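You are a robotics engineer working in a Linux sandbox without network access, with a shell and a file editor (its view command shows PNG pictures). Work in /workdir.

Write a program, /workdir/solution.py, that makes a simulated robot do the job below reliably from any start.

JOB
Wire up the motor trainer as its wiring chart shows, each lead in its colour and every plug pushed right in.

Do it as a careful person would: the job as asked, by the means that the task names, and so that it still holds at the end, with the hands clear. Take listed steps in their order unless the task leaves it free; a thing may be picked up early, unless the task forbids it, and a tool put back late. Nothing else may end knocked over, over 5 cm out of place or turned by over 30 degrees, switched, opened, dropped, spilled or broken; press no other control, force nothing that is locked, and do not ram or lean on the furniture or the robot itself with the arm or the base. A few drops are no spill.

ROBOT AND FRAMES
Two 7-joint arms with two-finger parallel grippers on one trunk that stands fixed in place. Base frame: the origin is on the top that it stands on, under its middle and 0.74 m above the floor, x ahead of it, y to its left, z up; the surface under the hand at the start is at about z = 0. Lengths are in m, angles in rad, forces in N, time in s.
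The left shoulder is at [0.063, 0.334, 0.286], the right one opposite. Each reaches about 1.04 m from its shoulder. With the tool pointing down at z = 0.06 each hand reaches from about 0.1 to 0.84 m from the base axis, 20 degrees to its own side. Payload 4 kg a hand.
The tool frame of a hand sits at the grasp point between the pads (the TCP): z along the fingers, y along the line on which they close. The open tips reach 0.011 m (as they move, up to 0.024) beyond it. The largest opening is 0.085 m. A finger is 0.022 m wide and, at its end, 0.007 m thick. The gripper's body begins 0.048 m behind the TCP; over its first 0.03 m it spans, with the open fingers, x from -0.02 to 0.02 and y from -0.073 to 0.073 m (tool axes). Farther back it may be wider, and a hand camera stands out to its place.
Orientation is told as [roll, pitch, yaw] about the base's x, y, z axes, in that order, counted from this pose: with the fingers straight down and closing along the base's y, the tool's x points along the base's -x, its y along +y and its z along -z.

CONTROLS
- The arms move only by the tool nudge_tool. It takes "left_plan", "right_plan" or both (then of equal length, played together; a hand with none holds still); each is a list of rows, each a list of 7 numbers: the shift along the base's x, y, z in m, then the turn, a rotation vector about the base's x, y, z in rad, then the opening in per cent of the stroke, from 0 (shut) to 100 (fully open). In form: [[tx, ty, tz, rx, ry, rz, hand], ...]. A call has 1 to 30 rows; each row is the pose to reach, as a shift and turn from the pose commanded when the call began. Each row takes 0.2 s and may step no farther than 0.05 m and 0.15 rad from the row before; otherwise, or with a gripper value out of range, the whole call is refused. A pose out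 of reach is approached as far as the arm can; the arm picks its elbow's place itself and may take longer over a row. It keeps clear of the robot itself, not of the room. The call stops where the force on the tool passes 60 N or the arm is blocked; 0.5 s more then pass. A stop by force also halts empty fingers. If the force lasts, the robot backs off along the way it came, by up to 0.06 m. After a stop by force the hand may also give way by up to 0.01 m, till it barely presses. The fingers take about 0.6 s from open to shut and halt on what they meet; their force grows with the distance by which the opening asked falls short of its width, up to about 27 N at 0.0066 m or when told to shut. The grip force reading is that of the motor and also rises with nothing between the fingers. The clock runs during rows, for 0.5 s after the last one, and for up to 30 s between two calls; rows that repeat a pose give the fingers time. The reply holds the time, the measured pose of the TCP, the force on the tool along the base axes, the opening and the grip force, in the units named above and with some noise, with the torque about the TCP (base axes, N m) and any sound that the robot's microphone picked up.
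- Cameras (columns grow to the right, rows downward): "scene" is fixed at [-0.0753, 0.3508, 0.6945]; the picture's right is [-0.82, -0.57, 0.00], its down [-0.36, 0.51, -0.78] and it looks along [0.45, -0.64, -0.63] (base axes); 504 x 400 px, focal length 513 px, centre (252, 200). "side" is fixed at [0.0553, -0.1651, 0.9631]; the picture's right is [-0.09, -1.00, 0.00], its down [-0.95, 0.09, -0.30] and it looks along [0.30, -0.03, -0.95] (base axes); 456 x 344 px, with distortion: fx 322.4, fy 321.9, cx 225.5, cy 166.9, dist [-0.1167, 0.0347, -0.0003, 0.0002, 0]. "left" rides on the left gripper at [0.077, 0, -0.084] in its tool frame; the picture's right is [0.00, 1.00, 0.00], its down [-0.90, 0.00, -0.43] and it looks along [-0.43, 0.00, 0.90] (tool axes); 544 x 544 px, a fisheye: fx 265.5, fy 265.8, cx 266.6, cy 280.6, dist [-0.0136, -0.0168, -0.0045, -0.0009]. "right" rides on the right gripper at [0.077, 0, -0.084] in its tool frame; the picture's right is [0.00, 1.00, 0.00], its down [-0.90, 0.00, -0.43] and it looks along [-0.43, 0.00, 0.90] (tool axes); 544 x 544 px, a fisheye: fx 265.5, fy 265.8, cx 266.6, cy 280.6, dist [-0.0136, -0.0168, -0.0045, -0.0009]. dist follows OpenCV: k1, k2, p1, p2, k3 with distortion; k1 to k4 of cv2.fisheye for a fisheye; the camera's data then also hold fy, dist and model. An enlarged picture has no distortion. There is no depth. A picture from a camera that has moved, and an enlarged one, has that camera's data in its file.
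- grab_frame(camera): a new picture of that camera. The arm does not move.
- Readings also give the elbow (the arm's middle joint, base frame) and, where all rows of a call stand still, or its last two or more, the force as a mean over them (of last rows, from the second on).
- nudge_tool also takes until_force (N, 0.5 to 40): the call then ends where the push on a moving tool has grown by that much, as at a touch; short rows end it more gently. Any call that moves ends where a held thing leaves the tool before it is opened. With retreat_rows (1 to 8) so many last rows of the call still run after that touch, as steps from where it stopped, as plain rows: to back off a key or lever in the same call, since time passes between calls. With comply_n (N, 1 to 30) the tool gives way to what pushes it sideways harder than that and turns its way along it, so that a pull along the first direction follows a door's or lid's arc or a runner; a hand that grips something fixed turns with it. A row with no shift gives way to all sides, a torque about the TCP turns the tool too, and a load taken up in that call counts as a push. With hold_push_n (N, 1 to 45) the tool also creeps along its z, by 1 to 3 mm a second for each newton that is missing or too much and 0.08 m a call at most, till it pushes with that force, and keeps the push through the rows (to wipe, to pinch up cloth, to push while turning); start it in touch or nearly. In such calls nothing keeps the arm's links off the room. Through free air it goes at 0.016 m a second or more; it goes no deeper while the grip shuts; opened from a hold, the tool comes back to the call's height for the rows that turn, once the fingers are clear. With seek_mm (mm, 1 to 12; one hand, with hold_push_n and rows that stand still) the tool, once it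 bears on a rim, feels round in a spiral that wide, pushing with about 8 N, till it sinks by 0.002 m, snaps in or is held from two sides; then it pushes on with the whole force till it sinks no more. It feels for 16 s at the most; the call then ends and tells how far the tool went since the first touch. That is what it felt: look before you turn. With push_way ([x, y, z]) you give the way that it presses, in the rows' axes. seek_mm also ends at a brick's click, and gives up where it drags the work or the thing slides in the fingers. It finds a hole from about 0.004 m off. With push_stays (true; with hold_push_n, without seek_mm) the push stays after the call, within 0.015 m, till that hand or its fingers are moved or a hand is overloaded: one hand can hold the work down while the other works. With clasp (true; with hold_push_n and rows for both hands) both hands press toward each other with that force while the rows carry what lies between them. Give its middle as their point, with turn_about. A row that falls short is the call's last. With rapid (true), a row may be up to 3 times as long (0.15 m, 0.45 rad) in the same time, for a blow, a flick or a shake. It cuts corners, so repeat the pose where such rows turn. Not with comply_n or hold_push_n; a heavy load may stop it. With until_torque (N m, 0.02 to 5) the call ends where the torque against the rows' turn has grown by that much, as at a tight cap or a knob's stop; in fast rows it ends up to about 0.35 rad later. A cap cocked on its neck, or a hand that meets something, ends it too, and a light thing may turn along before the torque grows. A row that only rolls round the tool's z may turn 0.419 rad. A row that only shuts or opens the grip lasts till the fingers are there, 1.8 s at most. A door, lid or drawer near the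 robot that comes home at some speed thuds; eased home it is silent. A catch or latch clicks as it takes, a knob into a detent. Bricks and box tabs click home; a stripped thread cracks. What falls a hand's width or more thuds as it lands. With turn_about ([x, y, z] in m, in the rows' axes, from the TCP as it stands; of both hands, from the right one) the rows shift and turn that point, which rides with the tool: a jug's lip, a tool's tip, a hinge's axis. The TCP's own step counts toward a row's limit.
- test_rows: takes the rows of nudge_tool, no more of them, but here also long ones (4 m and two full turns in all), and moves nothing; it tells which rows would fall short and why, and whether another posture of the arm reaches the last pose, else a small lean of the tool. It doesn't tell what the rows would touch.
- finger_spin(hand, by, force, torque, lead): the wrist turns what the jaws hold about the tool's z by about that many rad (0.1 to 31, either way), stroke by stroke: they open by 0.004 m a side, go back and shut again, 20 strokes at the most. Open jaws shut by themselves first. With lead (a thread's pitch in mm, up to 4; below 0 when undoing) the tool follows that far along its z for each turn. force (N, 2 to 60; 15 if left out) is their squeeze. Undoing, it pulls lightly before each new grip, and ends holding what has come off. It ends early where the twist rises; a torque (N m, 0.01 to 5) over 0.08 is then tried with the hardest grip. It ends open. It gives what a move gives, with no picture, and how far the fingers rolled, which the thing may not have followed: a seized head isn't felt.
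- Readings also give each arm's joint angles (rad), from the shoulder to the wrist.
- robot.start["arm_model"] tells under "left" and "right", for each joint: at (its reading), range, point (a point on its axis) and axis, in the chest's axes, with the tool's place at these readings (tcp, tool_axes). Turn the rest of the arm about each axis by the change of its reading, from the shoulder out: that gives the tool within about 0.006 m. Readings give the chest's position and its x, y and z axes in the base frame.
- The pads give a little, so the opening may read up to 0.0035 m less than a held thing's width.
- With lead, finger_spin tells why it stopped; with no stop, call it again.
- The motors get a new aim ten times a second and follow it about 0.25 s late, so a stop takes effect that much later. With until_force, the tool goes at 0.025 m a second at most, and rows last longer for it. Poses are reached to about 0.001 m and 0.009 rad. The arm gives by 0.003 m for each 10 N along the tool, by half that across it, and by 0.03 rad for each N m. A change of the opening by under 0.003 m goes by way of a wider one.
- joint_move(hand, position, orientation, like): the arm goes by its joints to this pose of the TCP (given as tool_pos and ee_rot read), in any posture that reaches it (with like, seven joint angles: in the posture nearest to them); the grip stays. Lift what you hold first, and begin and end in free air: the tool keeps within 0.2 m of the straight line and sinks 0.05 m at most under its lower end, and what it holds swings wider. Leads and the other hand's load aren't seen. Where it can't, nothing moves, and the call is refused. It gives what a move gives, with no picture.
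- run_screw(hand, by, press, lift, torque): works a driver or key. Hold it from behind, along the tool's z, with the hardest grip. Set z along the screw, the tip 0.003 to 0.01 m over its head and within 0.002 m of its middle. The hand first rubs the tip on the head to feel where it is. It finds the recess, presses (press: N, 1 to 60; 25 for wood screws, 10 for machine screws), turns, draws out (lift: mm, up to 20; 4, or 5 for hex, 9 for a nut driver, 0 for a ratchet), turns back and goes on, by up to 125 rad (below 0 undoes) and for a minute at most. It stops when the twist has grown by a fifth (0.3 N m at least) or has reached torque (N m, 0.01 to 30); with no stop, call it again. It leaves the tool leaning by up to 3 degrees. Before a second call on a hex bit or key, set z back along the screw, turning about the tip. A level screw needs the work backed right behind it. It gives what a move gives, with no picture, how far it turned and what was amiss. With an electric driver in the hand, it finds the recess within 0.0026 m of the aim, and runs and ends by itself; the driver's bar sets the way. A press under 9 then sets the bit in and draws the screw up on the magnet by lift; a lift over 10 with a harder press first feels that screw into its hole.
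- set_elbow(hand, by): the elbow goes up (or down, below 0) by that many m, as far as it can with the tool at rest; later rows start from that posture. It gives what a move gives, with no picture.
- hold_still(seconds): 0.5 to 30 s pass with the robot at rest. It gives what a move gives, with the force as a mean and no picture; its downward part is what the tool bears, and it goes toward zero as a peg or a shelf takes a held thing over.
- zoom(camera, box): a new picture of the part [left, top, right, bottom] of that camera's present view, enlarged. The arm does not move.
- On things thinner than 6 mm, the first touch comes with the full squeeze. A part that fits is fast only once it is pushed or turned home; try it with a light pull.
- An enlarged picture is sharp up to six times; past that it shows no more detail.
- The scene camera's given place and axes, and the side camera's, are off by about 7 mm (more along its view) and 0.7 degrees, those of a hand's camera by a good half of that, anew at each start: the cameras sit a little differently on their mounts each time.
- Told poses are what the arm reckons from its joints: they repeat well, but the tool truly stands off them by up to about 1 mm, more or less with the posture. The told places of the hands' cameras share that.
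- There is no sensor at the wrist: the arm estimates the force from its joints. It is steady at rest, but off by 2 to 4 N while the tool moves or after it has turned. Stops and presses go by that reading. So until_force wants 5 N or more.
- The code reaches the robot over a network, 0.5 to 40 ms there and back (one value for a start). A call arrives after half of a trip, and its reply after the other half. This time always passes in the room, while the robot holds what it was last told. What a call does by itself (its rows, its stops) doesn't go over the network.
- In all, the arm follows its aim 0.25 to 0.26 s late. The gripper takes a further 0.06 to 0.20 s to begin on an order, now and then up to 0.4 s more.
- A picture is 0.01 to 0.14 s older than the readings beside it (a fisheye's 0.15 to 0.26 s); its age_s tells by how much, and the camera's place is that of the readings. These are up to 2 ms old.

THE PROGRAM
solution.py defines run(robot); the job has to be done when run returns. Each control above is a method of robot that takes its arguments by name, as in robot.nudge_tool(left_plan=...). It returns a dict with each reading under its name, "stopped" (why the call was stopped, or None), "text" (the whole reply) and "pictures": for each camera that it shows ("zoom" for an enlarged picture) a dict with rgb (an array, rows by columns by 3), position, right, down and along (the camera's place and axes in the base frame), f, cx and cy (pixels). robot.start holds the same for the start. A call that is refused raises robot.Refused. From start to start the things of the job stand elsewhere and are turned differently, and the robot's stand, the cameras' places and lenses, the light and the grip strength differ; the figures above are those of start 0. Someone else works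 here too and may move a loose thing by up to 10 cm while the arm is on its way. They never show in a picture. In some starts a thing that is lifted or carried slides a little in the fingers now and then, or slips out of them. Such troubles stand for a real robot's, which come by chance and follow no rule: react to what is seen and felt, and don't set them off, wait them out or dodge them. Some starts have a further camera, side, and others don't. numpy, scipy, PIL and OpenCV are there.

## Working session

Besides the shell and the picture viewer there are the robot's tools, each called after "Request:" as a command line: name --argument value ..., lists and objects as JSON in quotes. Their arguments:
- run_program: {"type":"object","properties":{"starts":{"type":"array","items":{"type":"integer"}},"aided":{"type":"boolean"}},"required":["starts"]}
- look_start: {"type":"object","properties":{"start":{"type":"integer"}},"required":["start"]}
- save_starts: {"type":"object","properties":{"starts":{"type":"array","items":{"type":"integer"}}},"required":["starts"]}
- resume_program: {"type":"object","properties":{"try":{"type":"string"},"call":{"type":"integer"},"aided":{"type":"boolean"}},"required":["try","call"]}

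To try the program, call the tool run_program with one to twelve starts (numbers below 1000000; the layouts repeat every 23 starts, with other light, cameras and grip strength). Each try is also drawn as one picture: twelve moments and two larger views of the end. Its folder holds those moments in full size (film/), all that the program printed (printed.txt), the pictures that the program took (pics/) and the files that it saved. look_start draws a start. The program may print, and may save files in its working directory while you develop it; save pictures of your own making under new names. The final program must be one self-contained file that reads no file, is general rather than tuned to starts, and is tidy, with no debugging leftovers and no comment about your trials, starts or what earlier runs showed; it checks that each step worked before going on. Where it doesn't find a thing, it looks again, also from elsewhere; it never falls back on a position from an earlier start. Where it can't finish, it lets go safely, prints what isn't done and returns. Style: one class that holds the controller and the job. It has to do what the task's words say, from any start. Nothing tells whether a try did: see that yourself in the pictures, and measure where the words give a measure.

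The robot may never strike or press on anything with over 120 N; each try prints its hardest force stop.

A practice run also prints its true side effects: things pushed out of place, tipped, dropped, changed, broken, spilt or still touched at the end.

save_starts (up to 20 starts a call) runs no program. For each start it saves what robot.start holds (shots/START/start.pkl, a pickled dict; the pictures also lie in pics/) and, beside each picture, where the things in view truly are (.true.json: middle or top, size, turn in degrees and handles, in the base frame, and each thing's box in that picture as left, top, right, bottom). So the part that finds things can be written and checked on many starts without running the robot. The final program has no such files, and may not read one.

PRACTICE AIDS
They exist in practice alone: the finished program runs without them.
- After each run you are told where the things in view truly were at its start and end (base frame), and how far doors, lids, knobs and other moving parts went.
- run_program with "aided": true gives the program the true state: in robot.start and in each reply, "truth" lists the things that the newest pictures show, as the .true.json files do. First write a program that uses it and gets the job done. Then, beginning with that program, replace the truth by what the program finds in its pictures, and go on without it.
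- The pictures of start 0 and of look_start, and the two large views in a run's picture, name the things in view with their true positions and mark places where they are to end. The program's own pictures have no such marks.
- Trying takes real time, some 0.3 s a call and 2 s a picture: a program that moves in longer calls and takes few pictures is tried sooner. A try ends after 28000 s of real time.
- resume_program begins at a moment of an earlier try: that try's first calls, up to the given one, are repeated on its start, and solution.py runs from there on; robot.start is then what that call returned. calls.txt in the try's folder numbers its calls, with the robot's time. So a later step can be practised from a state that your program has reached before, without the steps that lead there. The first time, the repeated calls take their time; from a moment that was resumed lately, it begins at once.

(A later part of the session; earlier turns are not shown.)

View /workdir/v/a.png

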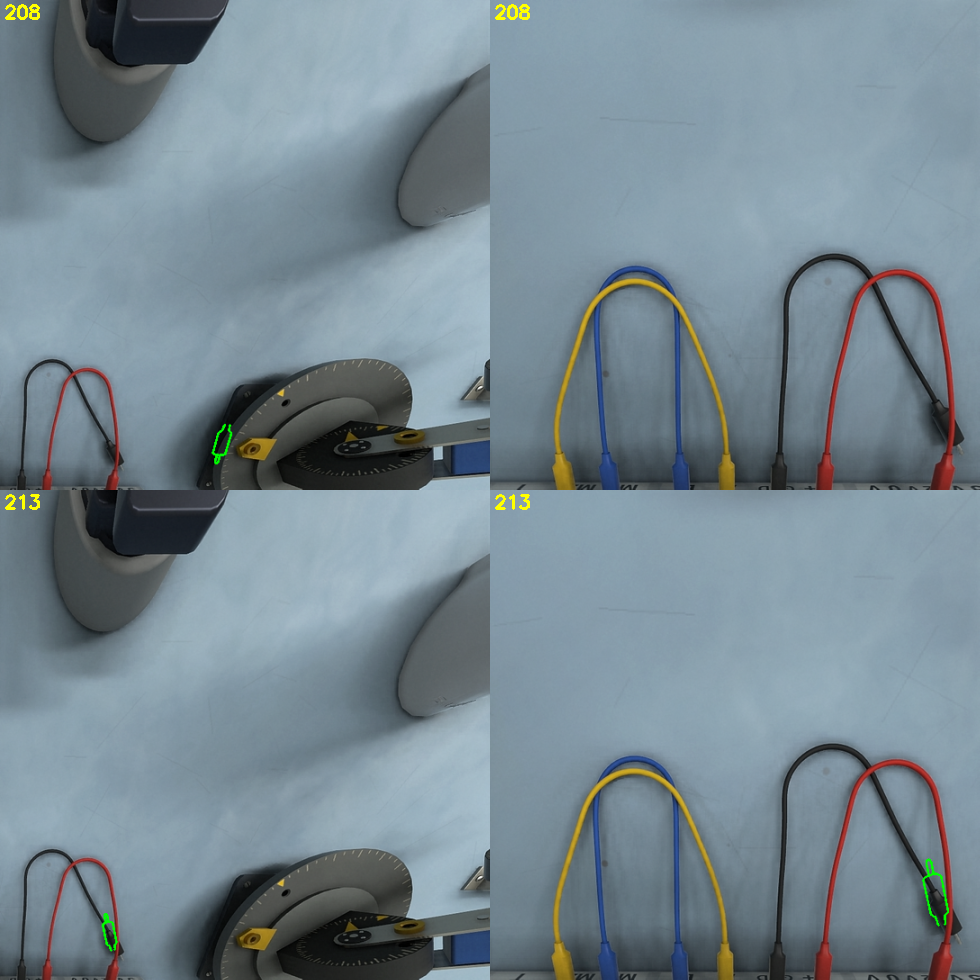

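```bash
cd /workdir; wc -l dev/main.py; sed -n 1,420p dev/main.py
```

```text
1275 dev/main.py
"""Wire up the motor trainer: four leads, eight banana plugs, one row of sockets.

The hand cameras find the trainer and read its chart, and the socket row calibrates
them.  Each plug is then found by its colour, picked from above, measured between
the fingers, lined up with its socket and pushed until it snaps home.
"""
from collections import namedtuple
from itertools import combinations

import cv2
import numpy as np
from scipy.ndimage import map_coordinates
from scipy.optimize import least_squares
from scipy.spatial.transform import Rotation

COLOURS = ("red", "black", "blue", "yellow")
INKS = np.array([(0.2, 0.69, 0.69), (0.58, 0.58, 0.58), (0.83, 0.53, 0.15), (0.08, 0.25, 0.96)])   # the light that each swallows

# The trainer's frame: origin on the bench under the middle of its front, x into it, y to its left.
SOCKETS = {"5V": 0.190, "12V": 0.155, "0V": 0.120, "V+": 0.065, "GND": 0.030,
           "A": -0.010, "B": -0.045, "M1": -0.100, "M2": -0.135, "T": -0.185}
SOCKET_HEIGHT = 0.036
SOCKET_RADIUS = 0.008
CHART_MIDDLE, CHART_LEAN = (0.2, 0.0, 0.133), 0.6
KEEP_OUT = [((0.0, -0.22, 0.0), (0.10, 0.22, 0.06)),        # the trainer's case
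            ((0.05, -0.20, 0.0), (0.10, 0.20, 0.105)),      # its motor and heat sink
            ((0.11, -0.40, 0.0), (0.40, 0.40, 0.10)),       # the chart that leans behind it
            ((0.15, -0.40, 0.0), (0.40, 0.40, 0.18)),
            ((0.19, -0.40, 0.0), (0.40, 0.40, 0.28)),
            ((-0.16, 0.29, 0.0), (0.02, 0.50, 0.06)),       # the training arm beside it
            ((-0.20, 0.33, 0.0), (-0.02, 0.50, 0.22))]
POST = [((-0.09, -0.055, 0.0), (0.09, 0.055, 0.12)), ((-0.03, -0.03, 0.0), (0.03, 0.03, 1.0))]   # base frame

# A plug's frame: origin in the middle of its body, x toward the pin, z up.
PLUG_TIP, PLUG_FRONT, PLUG_END, PLUG_HALF = 0.029, 0.015, -0.025, 0.006
PLUG_PARTS = {  # cross-sections: place along x, half width, exponent of the superellipse
    "body": [(0.0151, 0.0051, 2.9), (0.014, 0.0059, 2.9), (-0.0153, 0.0059, 2.9), (-0.0183, 0.0033, 2.0)],
    "tail": [(-0.0183, 0.0033, 2.0), (-0.0254, 0.0028, 2.0)],
    "pin": [(0.015, 0.00165, 2.0), (0.027, 0.0017, 2.0), (0.029, 0.0008, 2.0)],
    "cable": [(-0.025, 0.0021, 2.0), (-0.035, 0.0021, 2.0)]}

STROKE = 0.085
FINGER_REACH = 0.024      # how far nearly shut fingertips stand beyond the tool point
FINGER_HALF_WIDTH = 0.011
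FINGER_THICKNESS = 0.007
DOWN = np.diag([-1.0, 1.0, -1.0])
UP = np.array([0.0, 0.0, 1.0])
HANDS = ("left", "right")
REST_JOINTS = (0.1, -0.2, 0.0, 1.15, 0.0, 1.1)

READY_OPENING = 0.020
SAFE_HEIGHT = 0.14        # of the tool point, above all leads
CARRY_HEIGHT = 0.058      # of a held plug
STAND_OFF = 0.012         # of its pin from the socket, while both are measured
FIRM_PLACES = (-0.004, -0.001, -0.007, -0.010, -0.013)       # where along a plug the fingers hold it to push it in
END_PLACES = (0.005, 0.01, -0.016, -0.019, -0.031, -0.039)   # where they may hold it only to draw it aside
MOST_STEPS = 40
MAP_REACH = 90            # a clutter map has 1 mm cells, so many of them to each side of the plug

Plug = namedtuple("Plug", "colour centre frame score")
Way = namedtuple("Way", "cost hand place lean flipped aside path")


def turn(vector):
    return cv2.Rodrigues(np.asarray(vector, float))[0]


def turn_between(start, end):
    return Rotation.from_matrix(end @ start.T).as_rotvec()


def heading_frame(yaw, pitch=0.0):
    """Axes with x along a heading; a positive pitch dips x."""
    return turn([0, 0, yaw]) @ turn([0, pitch, 0])


def yaw_of(frame):
    return np.arctan2(frame[1, 0], frame[0, 0])


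def wrap(angle):
    return (angle + np.pi) % (2 * np.pi) - np.pi


def box_corners(low, high):
    return np.array([[x, y, z] for x in (low[0], high[0]) for y in (low[1], high[1]) for z in (low[2], high[2])])


def project(view, points):
    """Pixels of points in the base frame."""
    x, y, z = np.moveaxis((np.asarray(points) - view["position"]) @ view["axes"], -1, 0)
    if view["dist"] is None:
        scale = 1 / np.maximum(z, 1e-6)
    else:
        radius = np.maximum(np.hypot(x, y), 1e-9)
        angle = np.minimum(np.arctan2(radius, z), 1.4)
        scale = angle * np.polyval([*view["dist"][::-1], 1], angle ** 2) / radius
    return np.stack([view["cx"] + view["f"] * scale * x, view["cy"] + view["fy"] * scale * y], -1)


def sample(image, pixels):
    """An image's values at a two-dimensional array of pixels."""
    pixels = pixels.astype(np.float32)
    return cv2.remap(image, pixels[..., 0], pixels[..., 1], cv2.INTER_LINEAR)


def plane_grid(origin, row_axis, column_axis, rows, columns):
    return origin + rows[:, None, None] * row_axis + columns[None, :, None] * column_axis


def hull_mask(shape, pixels):
    mask = np.zeros(shape[:2], np.uint8)
    cv2.fillConvexPoly(mask, cv2.convexHull(np.round(np.clip(pixels, -9999, 9999)).astype(np.int32)), 1)
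    return mask


def disc(size):
    return cv2.getStructuringElement(cv2.MORPH_ELLIPSE, (size, size))


def colour_map(tone, colour):
    """How much each pixel looks like a lead of that colour: about 0 on the bench, about 1 on the lead.

    tone: the logarithm of a picture's colours over the bench's colour.
    """
    red, green, blue = np.moveaxis(tone, -1, 0)
    if colour == "red":
        value = (red - green - 0.1) / 0.8
    elif colour == "yellow":
        value = (green - blue - 0.1 - 1.5 * np.maximum(red - green - 0.45, 0)) / 0.8
    elif colour == "blue":
        value = (blue - red - 0.1) / 0.5
    else:
        warmth = cv2.GaussianBlur(red - blue, (0, 0), 1.2)   # shadows keep the bench's blue, black doesn't
        value = np.clip((-tone.mean(-1) - 0.2) / 0.6, 0, 1.2) * np.clip(warmth / 0.1, 0, 1) * np.clip((0.65 - warmth) / 0.2, 0, 1)
    return np.clip(value, 0, 1.2).astype(np.float32)


def area_round(cells, first, last, half_width):
    """For each cell, the sum over a box that spans rows first to last and so many columns to each side."""
    reach = max(-first, last)
    box = np.zeros((2 * reach + 1, 2 * half_width + 1), np.float32)
    box[reach + first:reach + last + 1] = 1
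    return cv2.filter2D(cells, -1, box, borderType=cv2.BORDER_CONSTANT)


def plug_template(yaw, cell):
    """Weights that respond to a plug lying at that yaw in a map whose rows run along x."""
    reach = int(0.036 / cell)
    x, y = np.mgrid[-reach:reach + 1, -reach:reach + 1] * cell * 1000
    along, across = x * np.cos(yaw) + y * np.sin(yaw), np.abs(y * np.cos(yaw) - x * np.sin(yaw))
    weights = np.zeros(x.shape, np.float32)
    for first, last, inner, outer, weight in ((-14, 14, 0, 4.5, 1.0), (-30, -16, 0, 2, 0.3), (-14, 14, 9, 12, -0.5),
                                              (18, 32, 0, 6, -0.4), (-28, -20, 6, 9, -0.2)):
        zone = (along >= first) & (along <= last) & (across >= inner) & (across <= outer)
        weights += zone * (weight / zone.sum())
    return weights


def plug_vertices(part):
    angle = np.arange(24) * np.pi / 12
    rings = []
    for place, half, power in PLUG_PARTS[part]:
        radius = half / (np.abs(np.cos(angle)) ** power + np.abs(np.sin(angle)) ** power) ** (1 / power)
        rings.append(np.c_[np.full(24, place), radius * np.cos(angle), radius * np.sin(angle)])
    return np.vstack(rings)


def plug_outline(view, centre, frame):
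    """Points on a plug's silhouette (in its own frame), their outward normals in the picture, and which are metal."""
    vertices = {part: plug_vertices(part) for part in PLUG_PARTS}
    pixels = {part: project(view, centre + v @ frame.T).astype(np.float32) for part, v in vertices.items()}
    order = {part: cv2.convexHull(p, returnPoints=False).ravel() for part, p in pixels.items()}
    step = 0.0007 * view["f"] / np.linalg.norm(centre - view["position"])
    points, normals, metal = [], [], []
    for part, covers in (("body", ("tail",)), ("tail", ("body", "cable")), ("pin", ("body",))):
        ring = np.r_[order[part], order[part][0]]
        polygon, solid = pixels[part][ring], vertices[part][ring]
        edges = np.diff(polygon, axis=0)
        lengths = np.maximum(np.linalg.norm(edges, axis=1), 1e-6)
        ends = np.cumsum(lengths)
        for distance in np.arange(step / 2, ends[-1], step / 2 if part == "pin" else step):
            k = np.searchsorted(ends, distance)
            share = 1 - (ends[k] - distance) / lengths[k]
            pixel = polygon[k] + share * edges[k]
            normal = np.array([edges[k, 1], -edges[k, 0]]) / lengths[k]
            normal *= np.sign(normal @ (pixel - polygon.mean(0)))
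            outside = tuple(map(float, pixel + 0.4 * step * normal))
            if all(cv2.pointPolygonTest(pixels[c][order[c]], outside, False) < 0 for c in covers):
                points.append(solid[k] + share * (solid[k + 1] - solid[k]))
                normals.append(normal)
                metal.append(part == "pin")
    return np.array(points), np.array(normals), np.array(metal)


class Setback(Exception):
    """A step didn't work; the job looks again and goes on."""


class TrainerWiring:
    def __init__(self, robot):
        self.robot = robot
        self.reading = start = robot.start
        self.aim = {hand: self.pose(hand) for hand in HANDS}
        self.opening = dict.fromkeys(HANDS, STROKE)
        self.heard = ""
        chest, chest_axes = np.array(start["chest position"]), np.array(start["chest axes"])
        self.arm, self.lens, self.mount = {}, {}, {}
        for hand in HANDS:
            model, picture = start["arm_model"][hand], start["pictures"][hand]
            self.arm[hand] = {
                "at": np.array(model["at"]), "range": np.array(model["range"]),
                "points": chest + np.array(model["point"]) @ chest_axes, "axes": np.array(model["axis"]) @ chest_axes,
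                "tcp": chest + np.array(model["tcp"]) @ chest_axes, "tool": (np.array(model["tool_axes"]) @ chest_axes).T}
            position, tool = self.pose(hand)
            self.lens[hand] = picture
            self.mount[hand] = (tool.T @ (picture["position"] - position),
                                tool.T @ np.array([picture[k] for k in ("right", "down", "along")]).T)
        self.mount_error = {hand: np.zeros(6) for hand in HANDS}
        self.bench = {}              # the bench's colour in each camera
        self.trainer = {}            # the trainer's origin and axes as each arm measures them
        self.wall = -np.inf
        self.wiring = {}             # the colour that the chart gives each socket
        self.hand = "right"          # the arm at work; the other one is parked
        self.ready = []              # the hands that are calibrated
        self.seated = set()
        self.in_doubt = False        # whether a plug may have left its socket
        self.loose = []              # the plugs last seen lying
        self.presses = []            # the sockets whose plugs were pressed once more
        self.failures = []           # where a plug lay, and the hand and the place along it that were tried

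    # ------------------------------------------------------------------ motion

    def pose(self, hand):
        tool = Rotation.from_euler("xyz", self.reading[hand + "_ee_rot"]).as_matrix() @ DOWN
        return np.array(self.reading[hand + "_tool_pos"]), tool

    def joints(self, hand):
        return np.array(self.reading[hand + "_joint angles"])

    def take(self, reply):
        self.reading = reply
        sounds = " ".join(line for line in reply["text"].splitlines() if line.startswith("heard"))
        self.heard += sounds
        self.in_doubt |= "pop" in sounds

    @staticmethod
    def in_steps(pose, goals, length, angle):
        poses = []
        for position, tool in goals:
            shift, spin = position - pose[0], turn_between(pose[1], tool)
            count = int(np.ceil(max(np.linalg.norm(shift) / length, np.linalg.norm(spin) / angle, 1)))
            poses += [(pose[0] + shift * k / count, turn(spin * k / count) @ pose[1]) for k in range(1, count + 1)]
            pose = (position, tool)
        return poses

    def move(self, *goals, speed=0.15, opening=None, settle=0, **options):
        """Take the working hand through some poses; tell whether it got to the last one."""
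        hand = self.hand
        if opening is not None:
            self.opening[hand] = opening
        poses = self.in_steps(self.aim[hand], goals or [self.aim[hand]], 0.2 * speed, 0.12)
        poses += poses[-1:] * settle
        for first in range(0, len(poses), 24):
            origin, tool = self.aim[hand]
            part = poses[first:first + 24]
            rows = [[*map(float, p - origin), *map(float, turn_between(tool, t)), 100 * self.opening[hand] / STROKE]
                    for p, t in part]
            self.take(self.robot.nudge_tool(**{hand + "_plan": rows}, **options))
            if self.reading["stopped"] or "out of reach" in self.reading["text"]:
                self.aim[hand] = self.pose(hand)
                return False
            self.aim[hand] = part[-1]
        return True

    def must_move(self, *goals, **options):
        if not self.move(*goals, **options):
            raise Setback("the hand didn't get where it was sent")

    def shifted(self, shift):
        position, tool = self.aim[self.hand]
        return position + shift, tool

    def travel(self, pose, joints):
        """Go through free air to a pose, in a chosen posture."""
        hand = self.hand
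        angles = Rotation.from_matrix(pose[1] @ DOWN).as_euler("xyz")
        try:
            self.take(self.robot.joint_move(hand=hand, position=pose[0].tolist(), orientation=angles.tolist(),
                                            like=joints.tolist()))
        except self.robot.Refused as refusal:
            raise Setback(f"no way for the {hand} arm: {refusal}")
        if self.reading["stopped"] or np.linalg.norm(self.pose(hand)[0] - pose[0]) > 0.005:
            self.aim[hand] = self.pose(hand)
            raise Setback("the arm didn't get where it was sent")
        self.aim[hand] = pose

    def go_to(self, *poses):
        """Travel to the first pose in a posture from which the others can be reached as well."""
        cost, joints = self.best_posture(self.hand, poses)
        if joints is None:
            raise Setback("a pose is out of reach")
        self.travel(poses[0], joints)

    def go_to_view(self, eye):
        """Bring the hand's camera to a place above the bench; tell whether it could."""
        best = (np.inf, None, None)
        for extra, yaw, pitch in ((0.0, 0.0, 0.0), (0.15, 0.6, 0.0), (0.15, -0.6, 0.0), (0.3, 0.0, -0.25), (0.4, 1.2, 0.0)):
            tool = self.facing(yaw, pitch) @ DOWN
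            pose = eye - tool @ self.mount[self.hand][0], tool
            if extra < best[0] and self.gap(pose, self.opening[self.hand]) > 0.01:
                cost, joints = self.best_posture(self.hand, [pose])
                if cost + extra < best[0]:
                    best = cost + extra, pose, joints
        if best[1] is not None:
            self.travel(*best[1:])
            self.move(settle=1)
        return best[1] is not None

    def rise(self, height):
        if height > self.aim[self.hand][0][2]:
            self.move(self.shifted(UP * (height - self.aim[self.hand][0][2])))

    def park(self):
        """Fold the working arm up above its shoulder, out of the other one's way."""
        hand = self.hand
        self.rise(0.3)
        joints = np.r_[REST_JOINTS, np.copysign(2.7, self.joints(hand)[6])]
        rest = self.forward(hand, joints)[:2]
        try:
            self.travel(rest, joints)
        except Setback:
            self.move(self.shifted((rest[0] - self.aim[hand][0]) / 2))
            self.travel(rest, joints)

    def use(self, hand):
        """Make this the working hand."""
        if hand != self.hand:
            self.park()
            self.hand = hand

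    # -------------------------------------------------------------- kinematics

    def forward(self, hand, joints):
        """The tool's pose, and a point on each joint's axis with that axis."""
        arm = self.arm[hand]
        spin, shift, points, axes = np.eye(3), np.zeros(3), [], []
        for point, axis, angle in zip(arm["points"], arm["axes"], joints - arm["at"]):
            points.append(spin @ point + shift)
            axes.append(spin @ axis)
            spin = spin @ turn(axis * angle)
            shift = points[-1] - spin @ point
        return spin @ arm["tcp"] + shift, spin @ arm["tool"], np.array(points), np.array(axes)

    def follow(self, hand, joints, pose, rounds=2):
        """Reach a nearby pose with the least joint motion, as the arm itself does."""
        for _ in range(rounds):
            position, tool, points, axes = self.forward(hand, joints)
            error = np.r_[pose[0] - position, cv2.Rodrigues(pose[1] @ tool.T)[0].ravel()]
            jacobian = np.r_[np.cross(axes, position - points).T, axes.T]
            joints = joints + jacobian.T @ np.linalg.solve(jacobian @ jacobian.T + 1e-4 * np.eye(6), error)
        return joints, jacobian, np.linalg.norm(error[:3])

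    def postures(self, hand, pose):
        """Joint angles for a pose, with the elbow swung to various places."""
        joints = self.joints(hand)
        for step in self.in_steps(self.forward(hand, joints)[:2], [pose], 0.03, 0.2):
            joints = self.follow(hand, joints, step)[0]
        joints, jacobian, miss = self.follow(hand, joints, pose, 5)
        if miss > 0.002:
            return []
        found, first_way = [joints], np.linalg.svd(jacobian)[2][-1]
        for way in (first_way, -first_way):
            swung = joints
            for _ in range(9):
                swung, jacobian, _ = self.follow(hand, swung + 0.3 * way, pose, 3)
                idle = np.linalg.svd(jacobian)[2][-1]
                way = idle * np.sign(idle @ way)
                found.append(swung)
        return [wrap(joints) for joints in found]

    def skeleton(self, hand, joints):
        position, _, points, _ = self.forward(hand, joints)
        corners = [points[1], points[3], points[5], position]
        return np.vstack([np.linspace(a, b, 6) for a, b in zip(corners, corners[1:])])

    def posture_cost(self, hand, joints, other_arm):
        """Zero for an easy posture, more near joint limits, singularities and obstacles; infinite if barred."""
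        limits = self.arm[hand]["range"]
        margins = np.minimum(joints - limits[:, 0], limits[:, 1] - joints)
        body = self.skeleton(hand, joints)
        elbow, links = body[5], body[3:13]
        rooms = [(margins.min(), 0.04, 0.3), (joints[3], 0.3, 0.8), (abs(joints[5]), 0.1, 0.4),
                 (abs(joints[1]), -0.3, 0.3), (elbow[2], 0.42, 0.6),
                 (np.hypot(links[:, 0], links[:, 1]).min(), 0.11, 0.16),
                 (elbow[1] - max(self.wall, self.arm["right"]["points"][1, 1] - 0.12), 0.09, 0.14),
                 (np.linalg.norm(body[:, None] - other_arm, axis=2).min(), 0.13, 0.2)]
        if any(room <= least for room, least, _ in rooms):
            return np.inf
        return sum(max((easy - room) / (easy - least), 0) ** 2 for room, least, easy in rooms)

    def path_cost(self, hand, joints, poses, other_arm, limit=np.inf):
        """The worst posture met while the tool goes through these poses."""
        worst = self.posture_cost(hand, joints, other_arm)
        for step in self.in_steps(poses[0], poses[1:], 0.05, 0.3):
            if worst >= limit:
                return np.inf
            joints, _, miss = self.follow(hand, joints, step)
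            worst = max(worst, self.posture_cost(hand, joints, other_arm) if miss < 0.02 else np.inf)
        return worst

    def best_posture(self, hand, poses):
        """The cost and the joint angles of the best posture in which to begin a path."""
        now, best = self.joints(hand), (np.inf, None)
        other_arm = self.skeleton(HANDS[hand == "left"], np.r_[REST_JOINTS, 0])
        for joints in self.postures(hand, poses[0]):
            swing = 0.08 * np.linalg.norm(joints - now)
            cost = swing + self.path_cost(hand, joints, poses, other_arm, best[0] - swing)
            if cost < best[0] and all(self.in_free_air(hand, between) for between in np.linspace(now, joints, 12)[1:-1]):
                best = cost, joints
```

```bash
cd /workdir; sed -n 420,860p dev/main.py
```

```text
                best = cost, joints
        return best

    def in_free_air(self, hand, joints):
        position, tool, points, _ = self.forward(hand, joints)
        return (position[2] > 0.09 and points[3, 1] - self.wall > 0.085
                and self.gap((position, tool), self.opening[hand]) > 0.005)

    def is_clear(self, poses, opening):
        """Whether the hand stays off all that is fixed on its way through these poses."""
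        return all(self.gap(pose, opening) > 0.0015 for pose in self.in_steps(poses[0], poses, 0.008, 0.2))

    def gap(self, pose, opening):
        """The least distance from the hand to what is fixed: the trainer, its seated plugs, its neighbours and the wall."""
        half = opening / 2
        balls = [(0, 0, -0.09, 0.042), (0, 0, -0.15, 0.048), (0, 0, -0.22, 0.055), (0, 0, -0.31, 0.07),
                 (0.085, 0, -0.095, 0.028), (0.04, 0, -0.18, 0.045)]
        for side in (-1, 1):
            balls.append((0, side * (0.044 + 0.2 * half), -0.06, 0.022))
            for x in (-1, 1):
                balls += [(x * 0.007, side * (half + 0.004), 0.018, 0.004), (x * 0.005, side * (half + 0.008), 0.002, 0.007),
                          (x * 0.005, side * (half + 0.009), -0.012, 0.008), (x * 0.005, side * (half + 0.016), -0.034, 0.015)]
        balls = np.array(balls)
        centres, radii = pose[0] + balls[:, :3] @ pose[1].T, balls[:, 3]
        boxes = [(centres, box) for box in POST]
        if self.trainer:
            local = self.in_trainer(centres)
            boxes += [(local, box) for box in KEEP_OUT + [self.seated_box(name) for name in self.seated]]
        gaps = [np.linalg.norm(points - np.clip(points, *box), axis=1) for points, box in boxes]
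        return (np.min(gaps + [centres[:, 1] - self.wall], axis=0) - radii).min()

    # ------------------------------------------------------------- the trainer

    def at(self, x, y, z):
        """A point of the trainer's frame in the base frame."""
        origin, axes = self.trainer[self.hand]
        return origin + axes @ (x, y, z)

    def in_trainer(self, points):
        origin, axes = self.trainer[self.hand]
        return (points - origin) @ axes

    def facing(self, yaw=0.0, pitch=0.0):
        return self.trainer[self.hand][1] @ heading_frame(yaw, pitch)

    def socket(self, name):
        return self.at(0, SOCKETS[name], SOCKET_HEIGHT)

    @staticmethod
    def seated_box(name):
        return ((PLUG_END - PLUG_FRONT, SOCKETS[name] - PLUG_HALF, SOCKET_HEIGHT - PLUG_HALF),
                (0.0, SOCKETS[name] + PLUG_HALF, SOCKET_HEIGHT + PLUG_HALF))

    # ---------------------------------------------------------------- pictures

    @staticmethod
    def corrected(view, error):
        return {**view, "position": view["position"] + view["axes"] @ error[:3], "axes": view["axes"] @ turn(error[3:])}

    def as_view(self, picture):
        hand = self.hand
        view = {"rgb": picture["rgb"].astype(np.float32), "position": np.array(picture["position"]),
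                "axes": np.array([picture[k] for k in ("right", "down", "along")]).T,
                "f": picture["f"], "fy": picture.get("fy", picture["f"]), "cx": picture["cx"], "cy": picture["cy"],
                "dist": picture.get("dist")}
        view = self.corrected(view, self.mount_error[hand])
        view["hidden"] = self.fingers_in(view)
        return view

    def fingers_in(self, view):
        """A mask of the pixels that the gripper covers, or that lie outside the lens's circle."""
        position, tool = self.pose(self.hand)
        half = self.reading[self.hand + "_grip_width"] / 2
        reach = FINGER_REACH + 0.001 - 0.013 * (2 * half / STROKE) ** 2
        shape = view["rgb"].shape
        mask = cv2.dilate(cv2.morphologyEx((view["rgb"].max(2) < 6).astype(np.uint8), cv2.MORPH_OPEN, np.ones((9, 9))),
                          np.ones((9, 9))) * (view["dist"] is not None)
        boxes = [((-0.03, -0.08, -0.07), (0.02, 0.08, -0.046))]
        for side in (-1, 1):
            boxes += [((-0.012, side * (half - 0.0007), reach - 0.04), (0.012, side * (half + 0.009), reach)),
                      ((-0.014, side * (half + 0.004), reach - 0.04), (0.014, side * (half + 0.018), reach - 0.008)),
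                      ((-0.02, side * (half + 0.001), -0.06), (0.02, side * 0.08, reach - 0.036))]
        for low, high in boxes:
            mask |= hull_mask(shape, project(view, position + box_corners(low, high) @ tool.T))
        return mask

    def look(self):
        return self.as_view(self.robot.grab_frame(camera=self.hand)["pictures"][self.hand])

    def look_closely(self, points):
        """An enlarged picture that holds these points."""
        hand, lens = self.hand, self.lens[self.hand]
        position, tool = self.pose(hand)
        wide = {**lens, "position": position + tool @ self.mount[hand][0], "axes": tool @ self.mount[hand][1]}
        pixels = project(self.corrected(wide, self.mount_error[hand]), points)
        middle, half = (pixels.min(0) + pixels.max(0)) / 2, max(np.ptp(pixels, axis=0).max() / 2 + 4, 30)
        size = np.array(lens["rgb"].shape[1::-1])
        middle = np.clip(middle, half, size - half)
        box = [int(v) for v in (*np.maximum(middle - half, 0), *np.minimum(middle + half, size))]
        view = self.as_view(self.robot.zoom(camera=hand, box=box)["pictures"]["zoom"])
        tone = np.log(view["rgb"] + 6) - np.log(self.bench[hand] + 6)
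        on_bench = (np.ptp(cv2.blur(tone, (5, 5)), axis=2) < 0.09) & (view["hidden"] == 0)
        if on_bench.mean() > 0.03:                           # each picture has its own exposure
            tone -= np.median(tone[on_bench], axis=0)
        view["tone"] = tone
        return view

    def seated_in(self, view):
        """A mask of the pixels that the seated plugs cover."""
        mask = np.zeros_like(view["hidden"])
        for name in self.seated:
            mask |= self.plug_mask(view, self.socket(name) - self.facing()[:, 0] * PLUG_FRONT, self.facing(), 0.001)
        return mask

    @staticmethod
    def plug_mask(view, centre, frame, margin, parts=PLUG_PARTS):
        mask = np.zeros_like(view["hidden"])
        for part in parts:
            mask |= hull_mask(mask.shape, project(view, centre + plug_vertices(part) @ frame.T))
        return cv2.dilate(mask, disc(1 + 2 * round(margin * view["f"] / np.linalg.norm(centre - view["position"]))))

    def note_bench(self, view):
        """Take the bench's colour from the part of it under the camera."""
        spread = np.linspace(-0.09, 0.09, 40)
        pixels = project(view, plane_grid(view["position"] * (1, 1, 0), *np.eye(3)[:2], spread, spread))
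        self.bench[self.hand] = np.median(sample(view["rgb"], pixels).reshape(-1, 3), axis=0)

    def find_wall(self):
        """The wall beside the right arm stands where the bench's blue ends."""
        view = self.look()
        x, y = view["position"][0], self.arm["right"]["points"][1, 1]
        offsets = -np.arange(0.04, 0.4, 0.002)
        pixels = project(view, plane_grid(np.array([x, y, 0]), *np.eye(3)[:2], np.linspace(-0.08, 0.12, 60), offsets))
        strip = np.log(sample(view["rgb"], pixels) + 6)
        blueness = np.median(strip[..., 2] - strip[..., 0], axis=0)
        drop = np.convolve(blueness, np.r_[-np.ones(10), np.ones(10)] / 10, "valid")
        if drop.max() > 0.06:
            self.wall = y + offsets[drop.argmax() + 10]

    @staticmethod
    def find_row(view):
        """The trainer's origin and axes, roughly, from its row of ten dark discs; None if they aren't seen."""
        cell = 0.002
        grid = plane_grid(SOCKET_HEIGHT * UP, *np.eye(3)[:2], np.arange(0.2, 0.66, cell), np.arange(-0.6, 0.4, cell))
        ring = [np.array([0, np.cos(a), np.sin(a)]) for a in np.arange(8) * np.pi / 4]
        grey = np.log(view["rgb"].mean(2) + 6)
        around = np.min([sample(grey, project(view, grid + 0.0125 * way)) for way in ring], axis=0)
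        within = np.max([sample(grey, project(view, grid + 0.004 * way)) for way in ring], axis=0)
        discs = cv2.dilate(np.clip(around - within, 0, 0.4), np.ones((2, 3)))
        best, row = 0.15, None
        for yaw in np.arange(-0.3, 0.301, 0.01):
            score = np.mean([np.roll(discs, (round(s * np.sin(yaw) / cell), -round(s * np.cos(yaw) / cell)), (0, 1))
                             for s in SOCKETS.values()], axis=0)
            if score.max() > best:
                best, row = score.max(), (grid.reshape(-1, 3)[score.argmax()] * (1, 1, 0), heading_frame(yaw))
        return row

    def find_trainer(self, shift):
        """Look for the sockets from one place after another."""
        self.use("left")
        for x, y in ((0.30, -0.04), (0.36, -0.12), (0.26, 0.04), (0.42, -0.04)):
            self.go_to((np.array([x, y + shift, 0.26]), heading_frame(0, -0.35) @ DOWN))
            self.move(opening=STROKE, settle=1)
            row = self.find_row(self.look())
            if row:
                self.trainer = dict.fromkeys(HANDS, row)
                return
        raise Setback("the trainer's sockets weren't seen")

    def find_dots(self, view):
        """The places, as leftward and upward lengths on the sheet, and the colours of the chart's filled terminals."""
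        cell, (_, side, up) = 0.001, self.facing(0, CHART_LEAN).T
        rows, columns = np.arange(-0.07, 0.13, cell), np.arange(-0.42, 0.42, cell)
        pixels = project(view, plane_grid(self.at(*CHART_MIDDLE), up, side, rows, columns))
        level = cv2.GaussianBlur(np.log(sample(view["rgb"], pixels) + 6), (0, 0), 1)
        ink = cv2.morphologyEx(level, cv2.MORPH_BLACKHAT, np.ones((31, 31)))
        solid = cv2.GaussianBlur(cv2.erode(ink.max(2) * sample(1 - view["hidden"], pixels), disc(9)), (0, 0), 1)
        peaks = np.argwhere((solid > 0.6) & (solid == cv2.dilate(solid, disc(21))))
        return [(np.array([columns[column], rows[row]]), COLOURS[(INKS @ ink[row, column]).argmax()]) for row, column in peaks[:80]]

    @staticmethod
    def match_terminals(dots):
        """Colours by socket for the most dots that stand in a row and are spaced like the sockets."""
        places, offsets, best = np.array([place for place, _ in dots]), np.array(list(SOCKETS.values())), {}
        for first, last in combinations(sorted(places, key=lambda place: -place[0]), 2):
            for a, b in combinations(offsets, 2):
                step = (first - last) / (a - b)
                if a - b > 0.2 and 0.7 < step[0] < 1.3 and abs(step[1]) < 0.2:
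                    misses = np.linalg.norm(last + (offsets[:, None, None] - b) * step - places, axis=2)
                    match = {name: dots[miss.argmin()][1] for name, miss in zip(SOCKETS, misses) if miss.min() < 0.006}
                    best = max(best, match, key=len)
        return best

    def read_chart(self, shift):
        """Read which colour goes to which socket; two views have to agree."""
        readings = []
        for x, y in ((0.06, 0.03), (0.04, -0.03), (0.02, 0.12), (0.02, -0.1), (-0.04, 0.0)):
            pose = self.at(x, y + shift, 0.31), self.facing(0, -0.7) @ DOWN
            joints = self.best_posture(self.hand, [pose])[1]
            if joints is None:
                continue
            self.travel(pose, joints)
            self.move(opening=STROKE, settle=1)
            wiring = self.match_terminals(self.find_dots(self.look()))
            if sorted(wiring.values()) == sorted(2 * COLOURS):
                if wiring in readings:
                    self.wiring = wiring
                    print("the chart shows: " + ", ".join(f"{colour} in {name}" for name, colour in wiring.items()))
                    return
                readings.append(wiring)
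        raise Setback("the chart couldn't be read")

    def find_disc(self, view, guess, search):
        """The middle of a socket's disc in the trainer's front, and the share of its rim that is seen."""
        cell, (_, side, up) = 0.0002, self.facing().T
        reach, radius = int((SOCKET_RADIUS + search + 0.003) / cell), SOCKET_RADIUS / cell
        spread = np.arange(-reach, reach + 1) * cell
        pixels = project(view, plane_grid(guess, up, side, spread, spread))
        grey = cv2.GaussianBlur(sample(view["rgb"].mean(2), pixels), (0, 0), 1.5)
        hidden = 1 - sample(1 - view["hidden"], pixels)
        angle = np.arange(48) * np.pi / 24
        ways = np.c_[np.sin(angle), np.cos(angle)]
        level, free = np.log(grey + 6), int(search / cell)

        def window(offset):
            row, column = np.round(reach - free + offset).astype(int)
            return level[row:row + 2 * free + 1, column:column + 2 * free + 1]

        score = sum(np.clip(window(way * (radius + 7)) - window(way * (radius - 7)), 0, 0.4) for way in ways)
        middle = np.array(np.unravel_index(cv2.GaussianBlur(score, (0, 0), 3).argmax(), score.shape)) + reach - free
        radii = radius + np.arange(-9, 9.1, 0.25)
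        spokes = np.moveaxis(middle + ways[:, None] * radii[:, None], -1, 0)
        profile = map_coordinates(grey, spokes, order=1)
        dark, light = profile[:, :4].mean(1), profile[:, -4:].mean(1)
        rim = radii[0] + 0.25 * np.clip((light[:, None] - profile) / np.maximum(light - dark, 1)[:, None], 0, 1).sum(1)
        good = (light > 1.4 * dark + 2) & ~map_coordinates(hidden, spokes, order=0).any(1)
        design, fit = np.c_[ways, np.ones(48)], np.zeros(3)
        for tolerance in (6, 3, 2):
            used = good & (np.abs(rim - radius - design @ fit) < tolerance)
            fit = np.linalg.solve(design[used].T @ design[used] + np.diag([0.01, 0.01, 2]),
                                  design[used].T @ (rim[used] - radius))
        rise, across = (middle + fit[:2] - reach) * cell
        return guess + rise * up + across * side, used.mean()

    def calibrate(self, hand, shift):
        """Fit the trainer's place and the camera's seat on the hand to views of the sockets."""
        self.use(hand)
        middle = (0.06 if hand == "left" else -0.08) + shift
        views = []
        for x, y, z, yaw, pitch in ((-0.08, 0.0, 0.22, 0.0, 0.0), (-0.06, 0.04, 0.135, 0.0, -0.35),
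                                    (-0.05, -0.04, 0.135, 0.7, -0.15), (-0.045, 0.0, 0.135, -0.35, -0.1)):
            pose = self.at(x, middle + y, z), self.facing(yaw, pitch) @ DOWN
            joints = self.best_posture(hand, [pose])[1]
            if joints is not None:
                self.travel(pose, joints)
                self.move(opening=STROKE, settle=1)
                views.append(self.look())
        if len(views) < 3:
            raise Setback(f"the {hand} hand can't look at the sockets from enough sides")
        self.move(opening=READY_OPENING, settle=1)
        self.note_bench(views[0])
        self.mount_error[hand] = self.fit_mount(views)
        self.ready.append(hand)

    def fit_mount(self, views):
        """The error of the camera's given pose with which all views agree on the sockets.

        The unknowns: that error, the trainer's origin and yaw, and the arm's own small error at each view.
        """
        origin, axes = self.find_row(views[0]) or self.trainer[self.hand]
        yaw, doubt = (yaw_of(self.trainer[self.ready[0]][1]), 0.002) if self.ready else (yaw_of(axes), 0.1)
        values = np.r_[np.zeros(6), origin, yaw, np.zeros(3 * len(views))]

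        def socket_at(v, k, offset):
            return v[6:9] + heading_frame(v[9]) @ (0, offset, SOCKET_HEIGHT) + v[10 + 3 * k:13 + 3 * k]

        def misfit(v, sights):
            seen_as = [self.corrected(view, v[:6]) for view in views]
            errors = [project(seen_as[k], socket_at(v, k, offset)) - pixel for k, offset, pixel in sights]
            return np.r_[np.ravel(errors) / 0.4, v[:3] / 0.004, v[3:6] / 0.007, v[8] / 0.0004, (v[9] - yaw) / doubt, v[10:] / 0.0004]

        for count, search in ((2, 0.015), (4, 0.012), (4, 0.004)):
            sights = []
            for k, view in enumerate(views[:count]):
                seen_as = self.corrected(view, values[:6])
                for offset in SOCKETS.values():
                    point, share = self.find_disc(seen_as, socket_at(values, k, offset), search)
                    if share > 0.75:
                        sights.append((k, offset, project(seen_as, point)))
            fit = least_squares(misfit, values, loss="soft_l1", f_scale=2, x_scale=0.01, args=(sights,))
            values = fit.x
        if len(sights) < 12 or len({offset for _, offset, _ in sights}) < 7 or np.median(np.abs(fit.fun)) > 2:
            raise Setback(f"the {self.hand} camera's views of the sockets don't agree")
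        self.trainer[self.hand] = values[6:9], heading_frame(values[9])
        return values[:6]

    # ------------------------------------------------------------ seeing plugs

    def find_plugs(self, views, xs, ys, wanted):
        """The best matches for lying plugs in a part of the bench (trainer's frame), so many of each colour."""
        forward, side, _ = self.facing().T
        grid = plane_grid(self.at(0, 0, PLUG_HALF), forward, side, xs, ys)
        cell = xs[1] - xs[0]
        tone = np.zeros(grid.shape, np.float32)
        for view in views:
            pixels = project(view, grid)
            seen = (sample(1 - (view["hidden"] | self.seated_in(view)), pixels) > 0) & (xs < 0)[:, None]
            tone[seen] = sample(cv2.blur(view["tone"], (3, 3)), pixels)[seen]
        not_bench = (np.ptp(cv2.blur(tone, (3, 3)), axis=2) > 0.08).astype(np.uint8)
        bulky = cv2.dilate(cv2.morphologyEx(not_bench, cv2.MORPH_OPEN, disc(int(0.032 / cell))), disc(int(0.012 / cell)))
        yaws = np.arange(-24, 24) * np.pi / 24
        templates = [plug_template(yaw, cell) for yaw in yaws]
        plugs = []
        for colour, count in wanted.items():
            like = np.minimum(colour_map(tone, colour), 1) * (1 - bulky)
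            scores = np.array([cv2.filter2D(like, -1, t, borderType=cv2.BORDER_CONSTANT) for t in templates])
            best = scores.max(0)
            for _ in range(count):
                k = np.unravel_index(best.argmax(), best.shape)
                if best[k] < 0.55:
                    break
                plugs.append(Plug(colour, grid[k], self.facing(yaws[scores[:, k[0], k[1]].argmax()]), float(best[k])))
                local = (grid - grid[k]) @ plugs[-1].frame
                best[(np.abs(local[..., 0]) < 0.036) & (np.abs(local[..., 1]) < 0.009)] = 0
        return plugs

    def fit_plug(self, views, plug, spread, shift=0.0):
        """Fit a plug's silhouette to pictures; the score is the share of its outline that fits.

        spread: how well the given pose is known, along its x, y and z and in pitch and yaw.
        """
        colour, centre, frame, _ = plug
        maps = [(cv2.GaussianBlur(colour_map(view["tone"], colour), (0, 0), 1.2), cv2.GaussianBlur(view["tone"], (0, 0), 1.2),
                 1 - (view["hidden"] | self.seated_in(view))) for view in views]

        def placed(v):
            return centre + frame @ v[:3], frame @ heading_frame(v[4], v[3])

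        values = np.array([shift, 0, 0, 0, 0])
        for search in (0.003, 0.002, 0.0012, 0.0007, 0.0005):
            slopes, errors, total = [], [], 0
            middle, axes = placed(values)
            for view, (like, level, visible) in zip(views, maps):
                scale = view["f"] / ((middle - view["position"]) @ view["axes"][:, 2])
                points, normals, metal = plug_outline(view, middle, axes)
                pixels = project(view, middle + points @ axes.T)
                offsets = np.linspace(-search, search, 41)
                lines = pixels[:, None] + normals[:, None] * offsets[:, None] * scale
                half_step = normals[:, None] * max(0.00022 * scale, 1.5)
                step = sample(like, lines - half_step) - sample(like, lines + half_step)
                change = sample(level, lines + half_step) - sample(level, lines - half_step)
                if colour == "black":                        # its tint fades toward its edges, its darkness doesn't
                    step = change.mean(2) * (sample(like, lines - normals[:, None] * 0.0015 * scale) > 0.4)
                step[metal] = 2 * np.abs(change[metal]).mean(2) * (sample(like, lines - half_step)[metal] < 0.5)
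                step *= 1 - 0.4 * (offsets / search) ** 2
                ends = np.stack([pixels, pixels + normals * 0.0005 * scale], 1)
                seen = sample(visible, ends).min(1) > 0
                seen &= ~metal | (search < 0.0015)
                found = seen & (step.max(1) > np.where(metal, 0.12, 0.18))
                along = np.diff(project(view, [middle, middle + 0.01 * axes[:, 0]]), axis=0)[0]
                worth = np.where(np.abs(normals @ along) > 0.5 * np.linalg.norm(along), 4, 1) * ~metal    # the ends count most
                total += (np.where(seen, 1, 0.2) * worth).sum()
                moved = [project(view, m + points @ a.T) - pixels for m, a in map(placed, values + 1e-5 * np.eye(5))]
                slopes.append(np.einsum("kni,ni->nk", np.array(moved), normals)[found] / (1e-5 * scale))
                errors.append(np.c_[offsets[step.argmax(1)], worth][found])
            slopes, (errors, worth) = np.vstack(slopes), np.vstack(errors).T
            change = np.zeros(5)
            for _ in range(5):
                weights = 1 / (1 + ((errors - slopes @ change) / (0.3 * search)) ** 2) ** 2 / 0.0004 ** 2
                prior = 1 / np.square(spread)
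                change = np.linalg.solve((slopes.T * weights) @ slopes + np.diag(prior),
                                         (slopes.T * weights) @ errors - prior * values)
            values = values + change
        fitting = np.abs(errors - slopes @ change) < 0.0004
        return Plug(colour, *placed(values), worth[fitting].sum() / total)

    def best_fit(self, views, plug, spread):
        """Like fit_plug, for a plug that may lie some way along its axis from where it is thought to be."""
        fits = [self.fit_plug(views, plug, spread)]
        if fits[0].score < 0.8:
            fits += [self.fit_plug(views, plug, spread, shift) for shift in (-0.005, 0.005, -0.01, 0.01)]
        return max(fits, key=lambda fit: fit.score)

    def open_sockets(self, colour):
        return [name for name in self.wiring if self.wiring[name] == colour and name not in self.seated]

    def survey(self):
        """Find the plugs that lie loose; while some are missing, look from elsewhere."""
        wanted = {colour: len(self.open_sockets(colour)) for colour in COLOURS if self.open_sockets(colour)}
        found = {colour: [] for colour in wanted}
        tile = box_corners((-0.28, -0.13, 0), (0.0, 0.13, 0))
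        for x, y in ((-0.15, 0.0), (-0.09, 0.13), (-0.09, -0.13), (-0.2, 0.06)):
            if not wanted or not self.go_to_view(self.at(x, y, 0.32)):
                continue
            views = [self.look_closely(self.at(0, y / 2 + offset, 0) + tile @ self.facing().T) for offset in (-0.22, 0.22, 0.0)]
            plugs = self.find_plugs(views, np.arange(-0.34, 0.02, 0.0015), np.arange(-0.42, 0.42, 0.0015), wanted)
            for colour in list(wanted):
                found[colour] = max(found[colour], [plug for plug in plugs if plug.colour == colour],
                                    key=lambda group: sum(plug.score for plug in group))
                if sum(plug.score > 0.85 for plug in found[colour]) == wanted[colour]:
                    del wanted[colour]
        self.loose = [plug for group in found.values() for plug in group]
        if not self.loose:
            self.in_doubt = True
            raise Setback("no loose plug was seen")

    def examine(self, plug):
        """Measure a lying plug from above and from the side.  Gives it with a map of the clutter round it."""
        x, y, _ = self.in_trainer(plug.centre)
        if not any(self.go_to_view(self.at(min(x, -0.04) + dx, y + dy, 0.25))
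                   for dx, dy in ((0, 0), (0, 0.04), (0.04, 0), (0, -0.04), (0.04, 0.06))):
            raise Setback(f"the {plug.colour} plug can't be looked at from above")
        views = [self.look_closely(plug.centre + box_corners((-0.07, -0.07, 0), (0.07, 0.07, 0)))]
        spread = np.arange(-0.07, 0.07, 0.001)
        guesses = self.find_plugs(views, x + spread, y + spread, dict.fromkeys(COLOURS, 2)) + [plug]
        nearby = [self.best_fit(views, guess, (0.01, 0.01, 0.002, 0.05, 0.2)) for guess in guesses]
        plug = max((fit for fit, guess in zip(nearby, guesses)
                    if guess.colour == plug.colour and np.linalg.norm(guess.centre - plug.centre) < 0.025), key=lambda fit: fit.score)
        if plug.score < 0.3:
            raise Setback(f"the {plug.colour} plug isn't where it was seen")
        sides = [side * 0.09 * heading_frame(yaw_of(plug.frame))[:, 1] for side in (1, -1)]
        shoulder = self.arm[self.hand]["points"][1]
        sides.sort(key=lambda side: side @ (plug.centre - shoulder) + 2 * max(self.in_trainer(plug.centre + side)[0] + 0.04, 0))
        if any(self.go_to_view(plug.centre + side + 0.22 * UP) for side in sides):
            views.append(self.look_closely(plug.centre + box_corners((-0.04, -0.02, 0), (0.04, 0.02, 0.01)) @ plug.frame.T))
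            ray = views[0]["position"] - plug.centre
            guesses = [plug._replace(centre=plug.centre + ray * rise / ray[2]) for rise in (0.0, 0.006, 0.012, 0.02)]
            plug = max((self.fit_plug(views, guess, (0.01, 0.01, 0.005, 0.2, 0.2)) for guess in guesses),
                       key=lambda fit: fit.score)
            if plug.score < 0.3:
                raise Setback(f"the {plug.colour} plug has moved")
        x, y, z = self.in_trainer(plug.centre)
        if z < 0.0075 or (z < 0.0098 and abs(plug.frame[2, 0]) < 0.07):      # it lies flat on the bench
            plug = plug._replace(centre=self.at(x, y, PLUG_HALF), frame=heading_frame(yaw_of(plug.frame)))
        neighbours = [fit for fit in nearby if fit.score > 0.5 and np.linalg.norm((fit.centre - plug.centre)[:2]) > 0.01]
        return plug, self.clutter_round(views[0], plug, neighbours)

    @staticmethod
    def map_grid(plug):
        spread, level = np.arange(-MAP_REACH, MAP_REACH + 1) * 0.001, heading_frame(yaw_of(plug.frame))
        return plane_grid(plug.centre + PLUG_HALF * UP, level[:, 0], level[:, 1], spread, spread)
```

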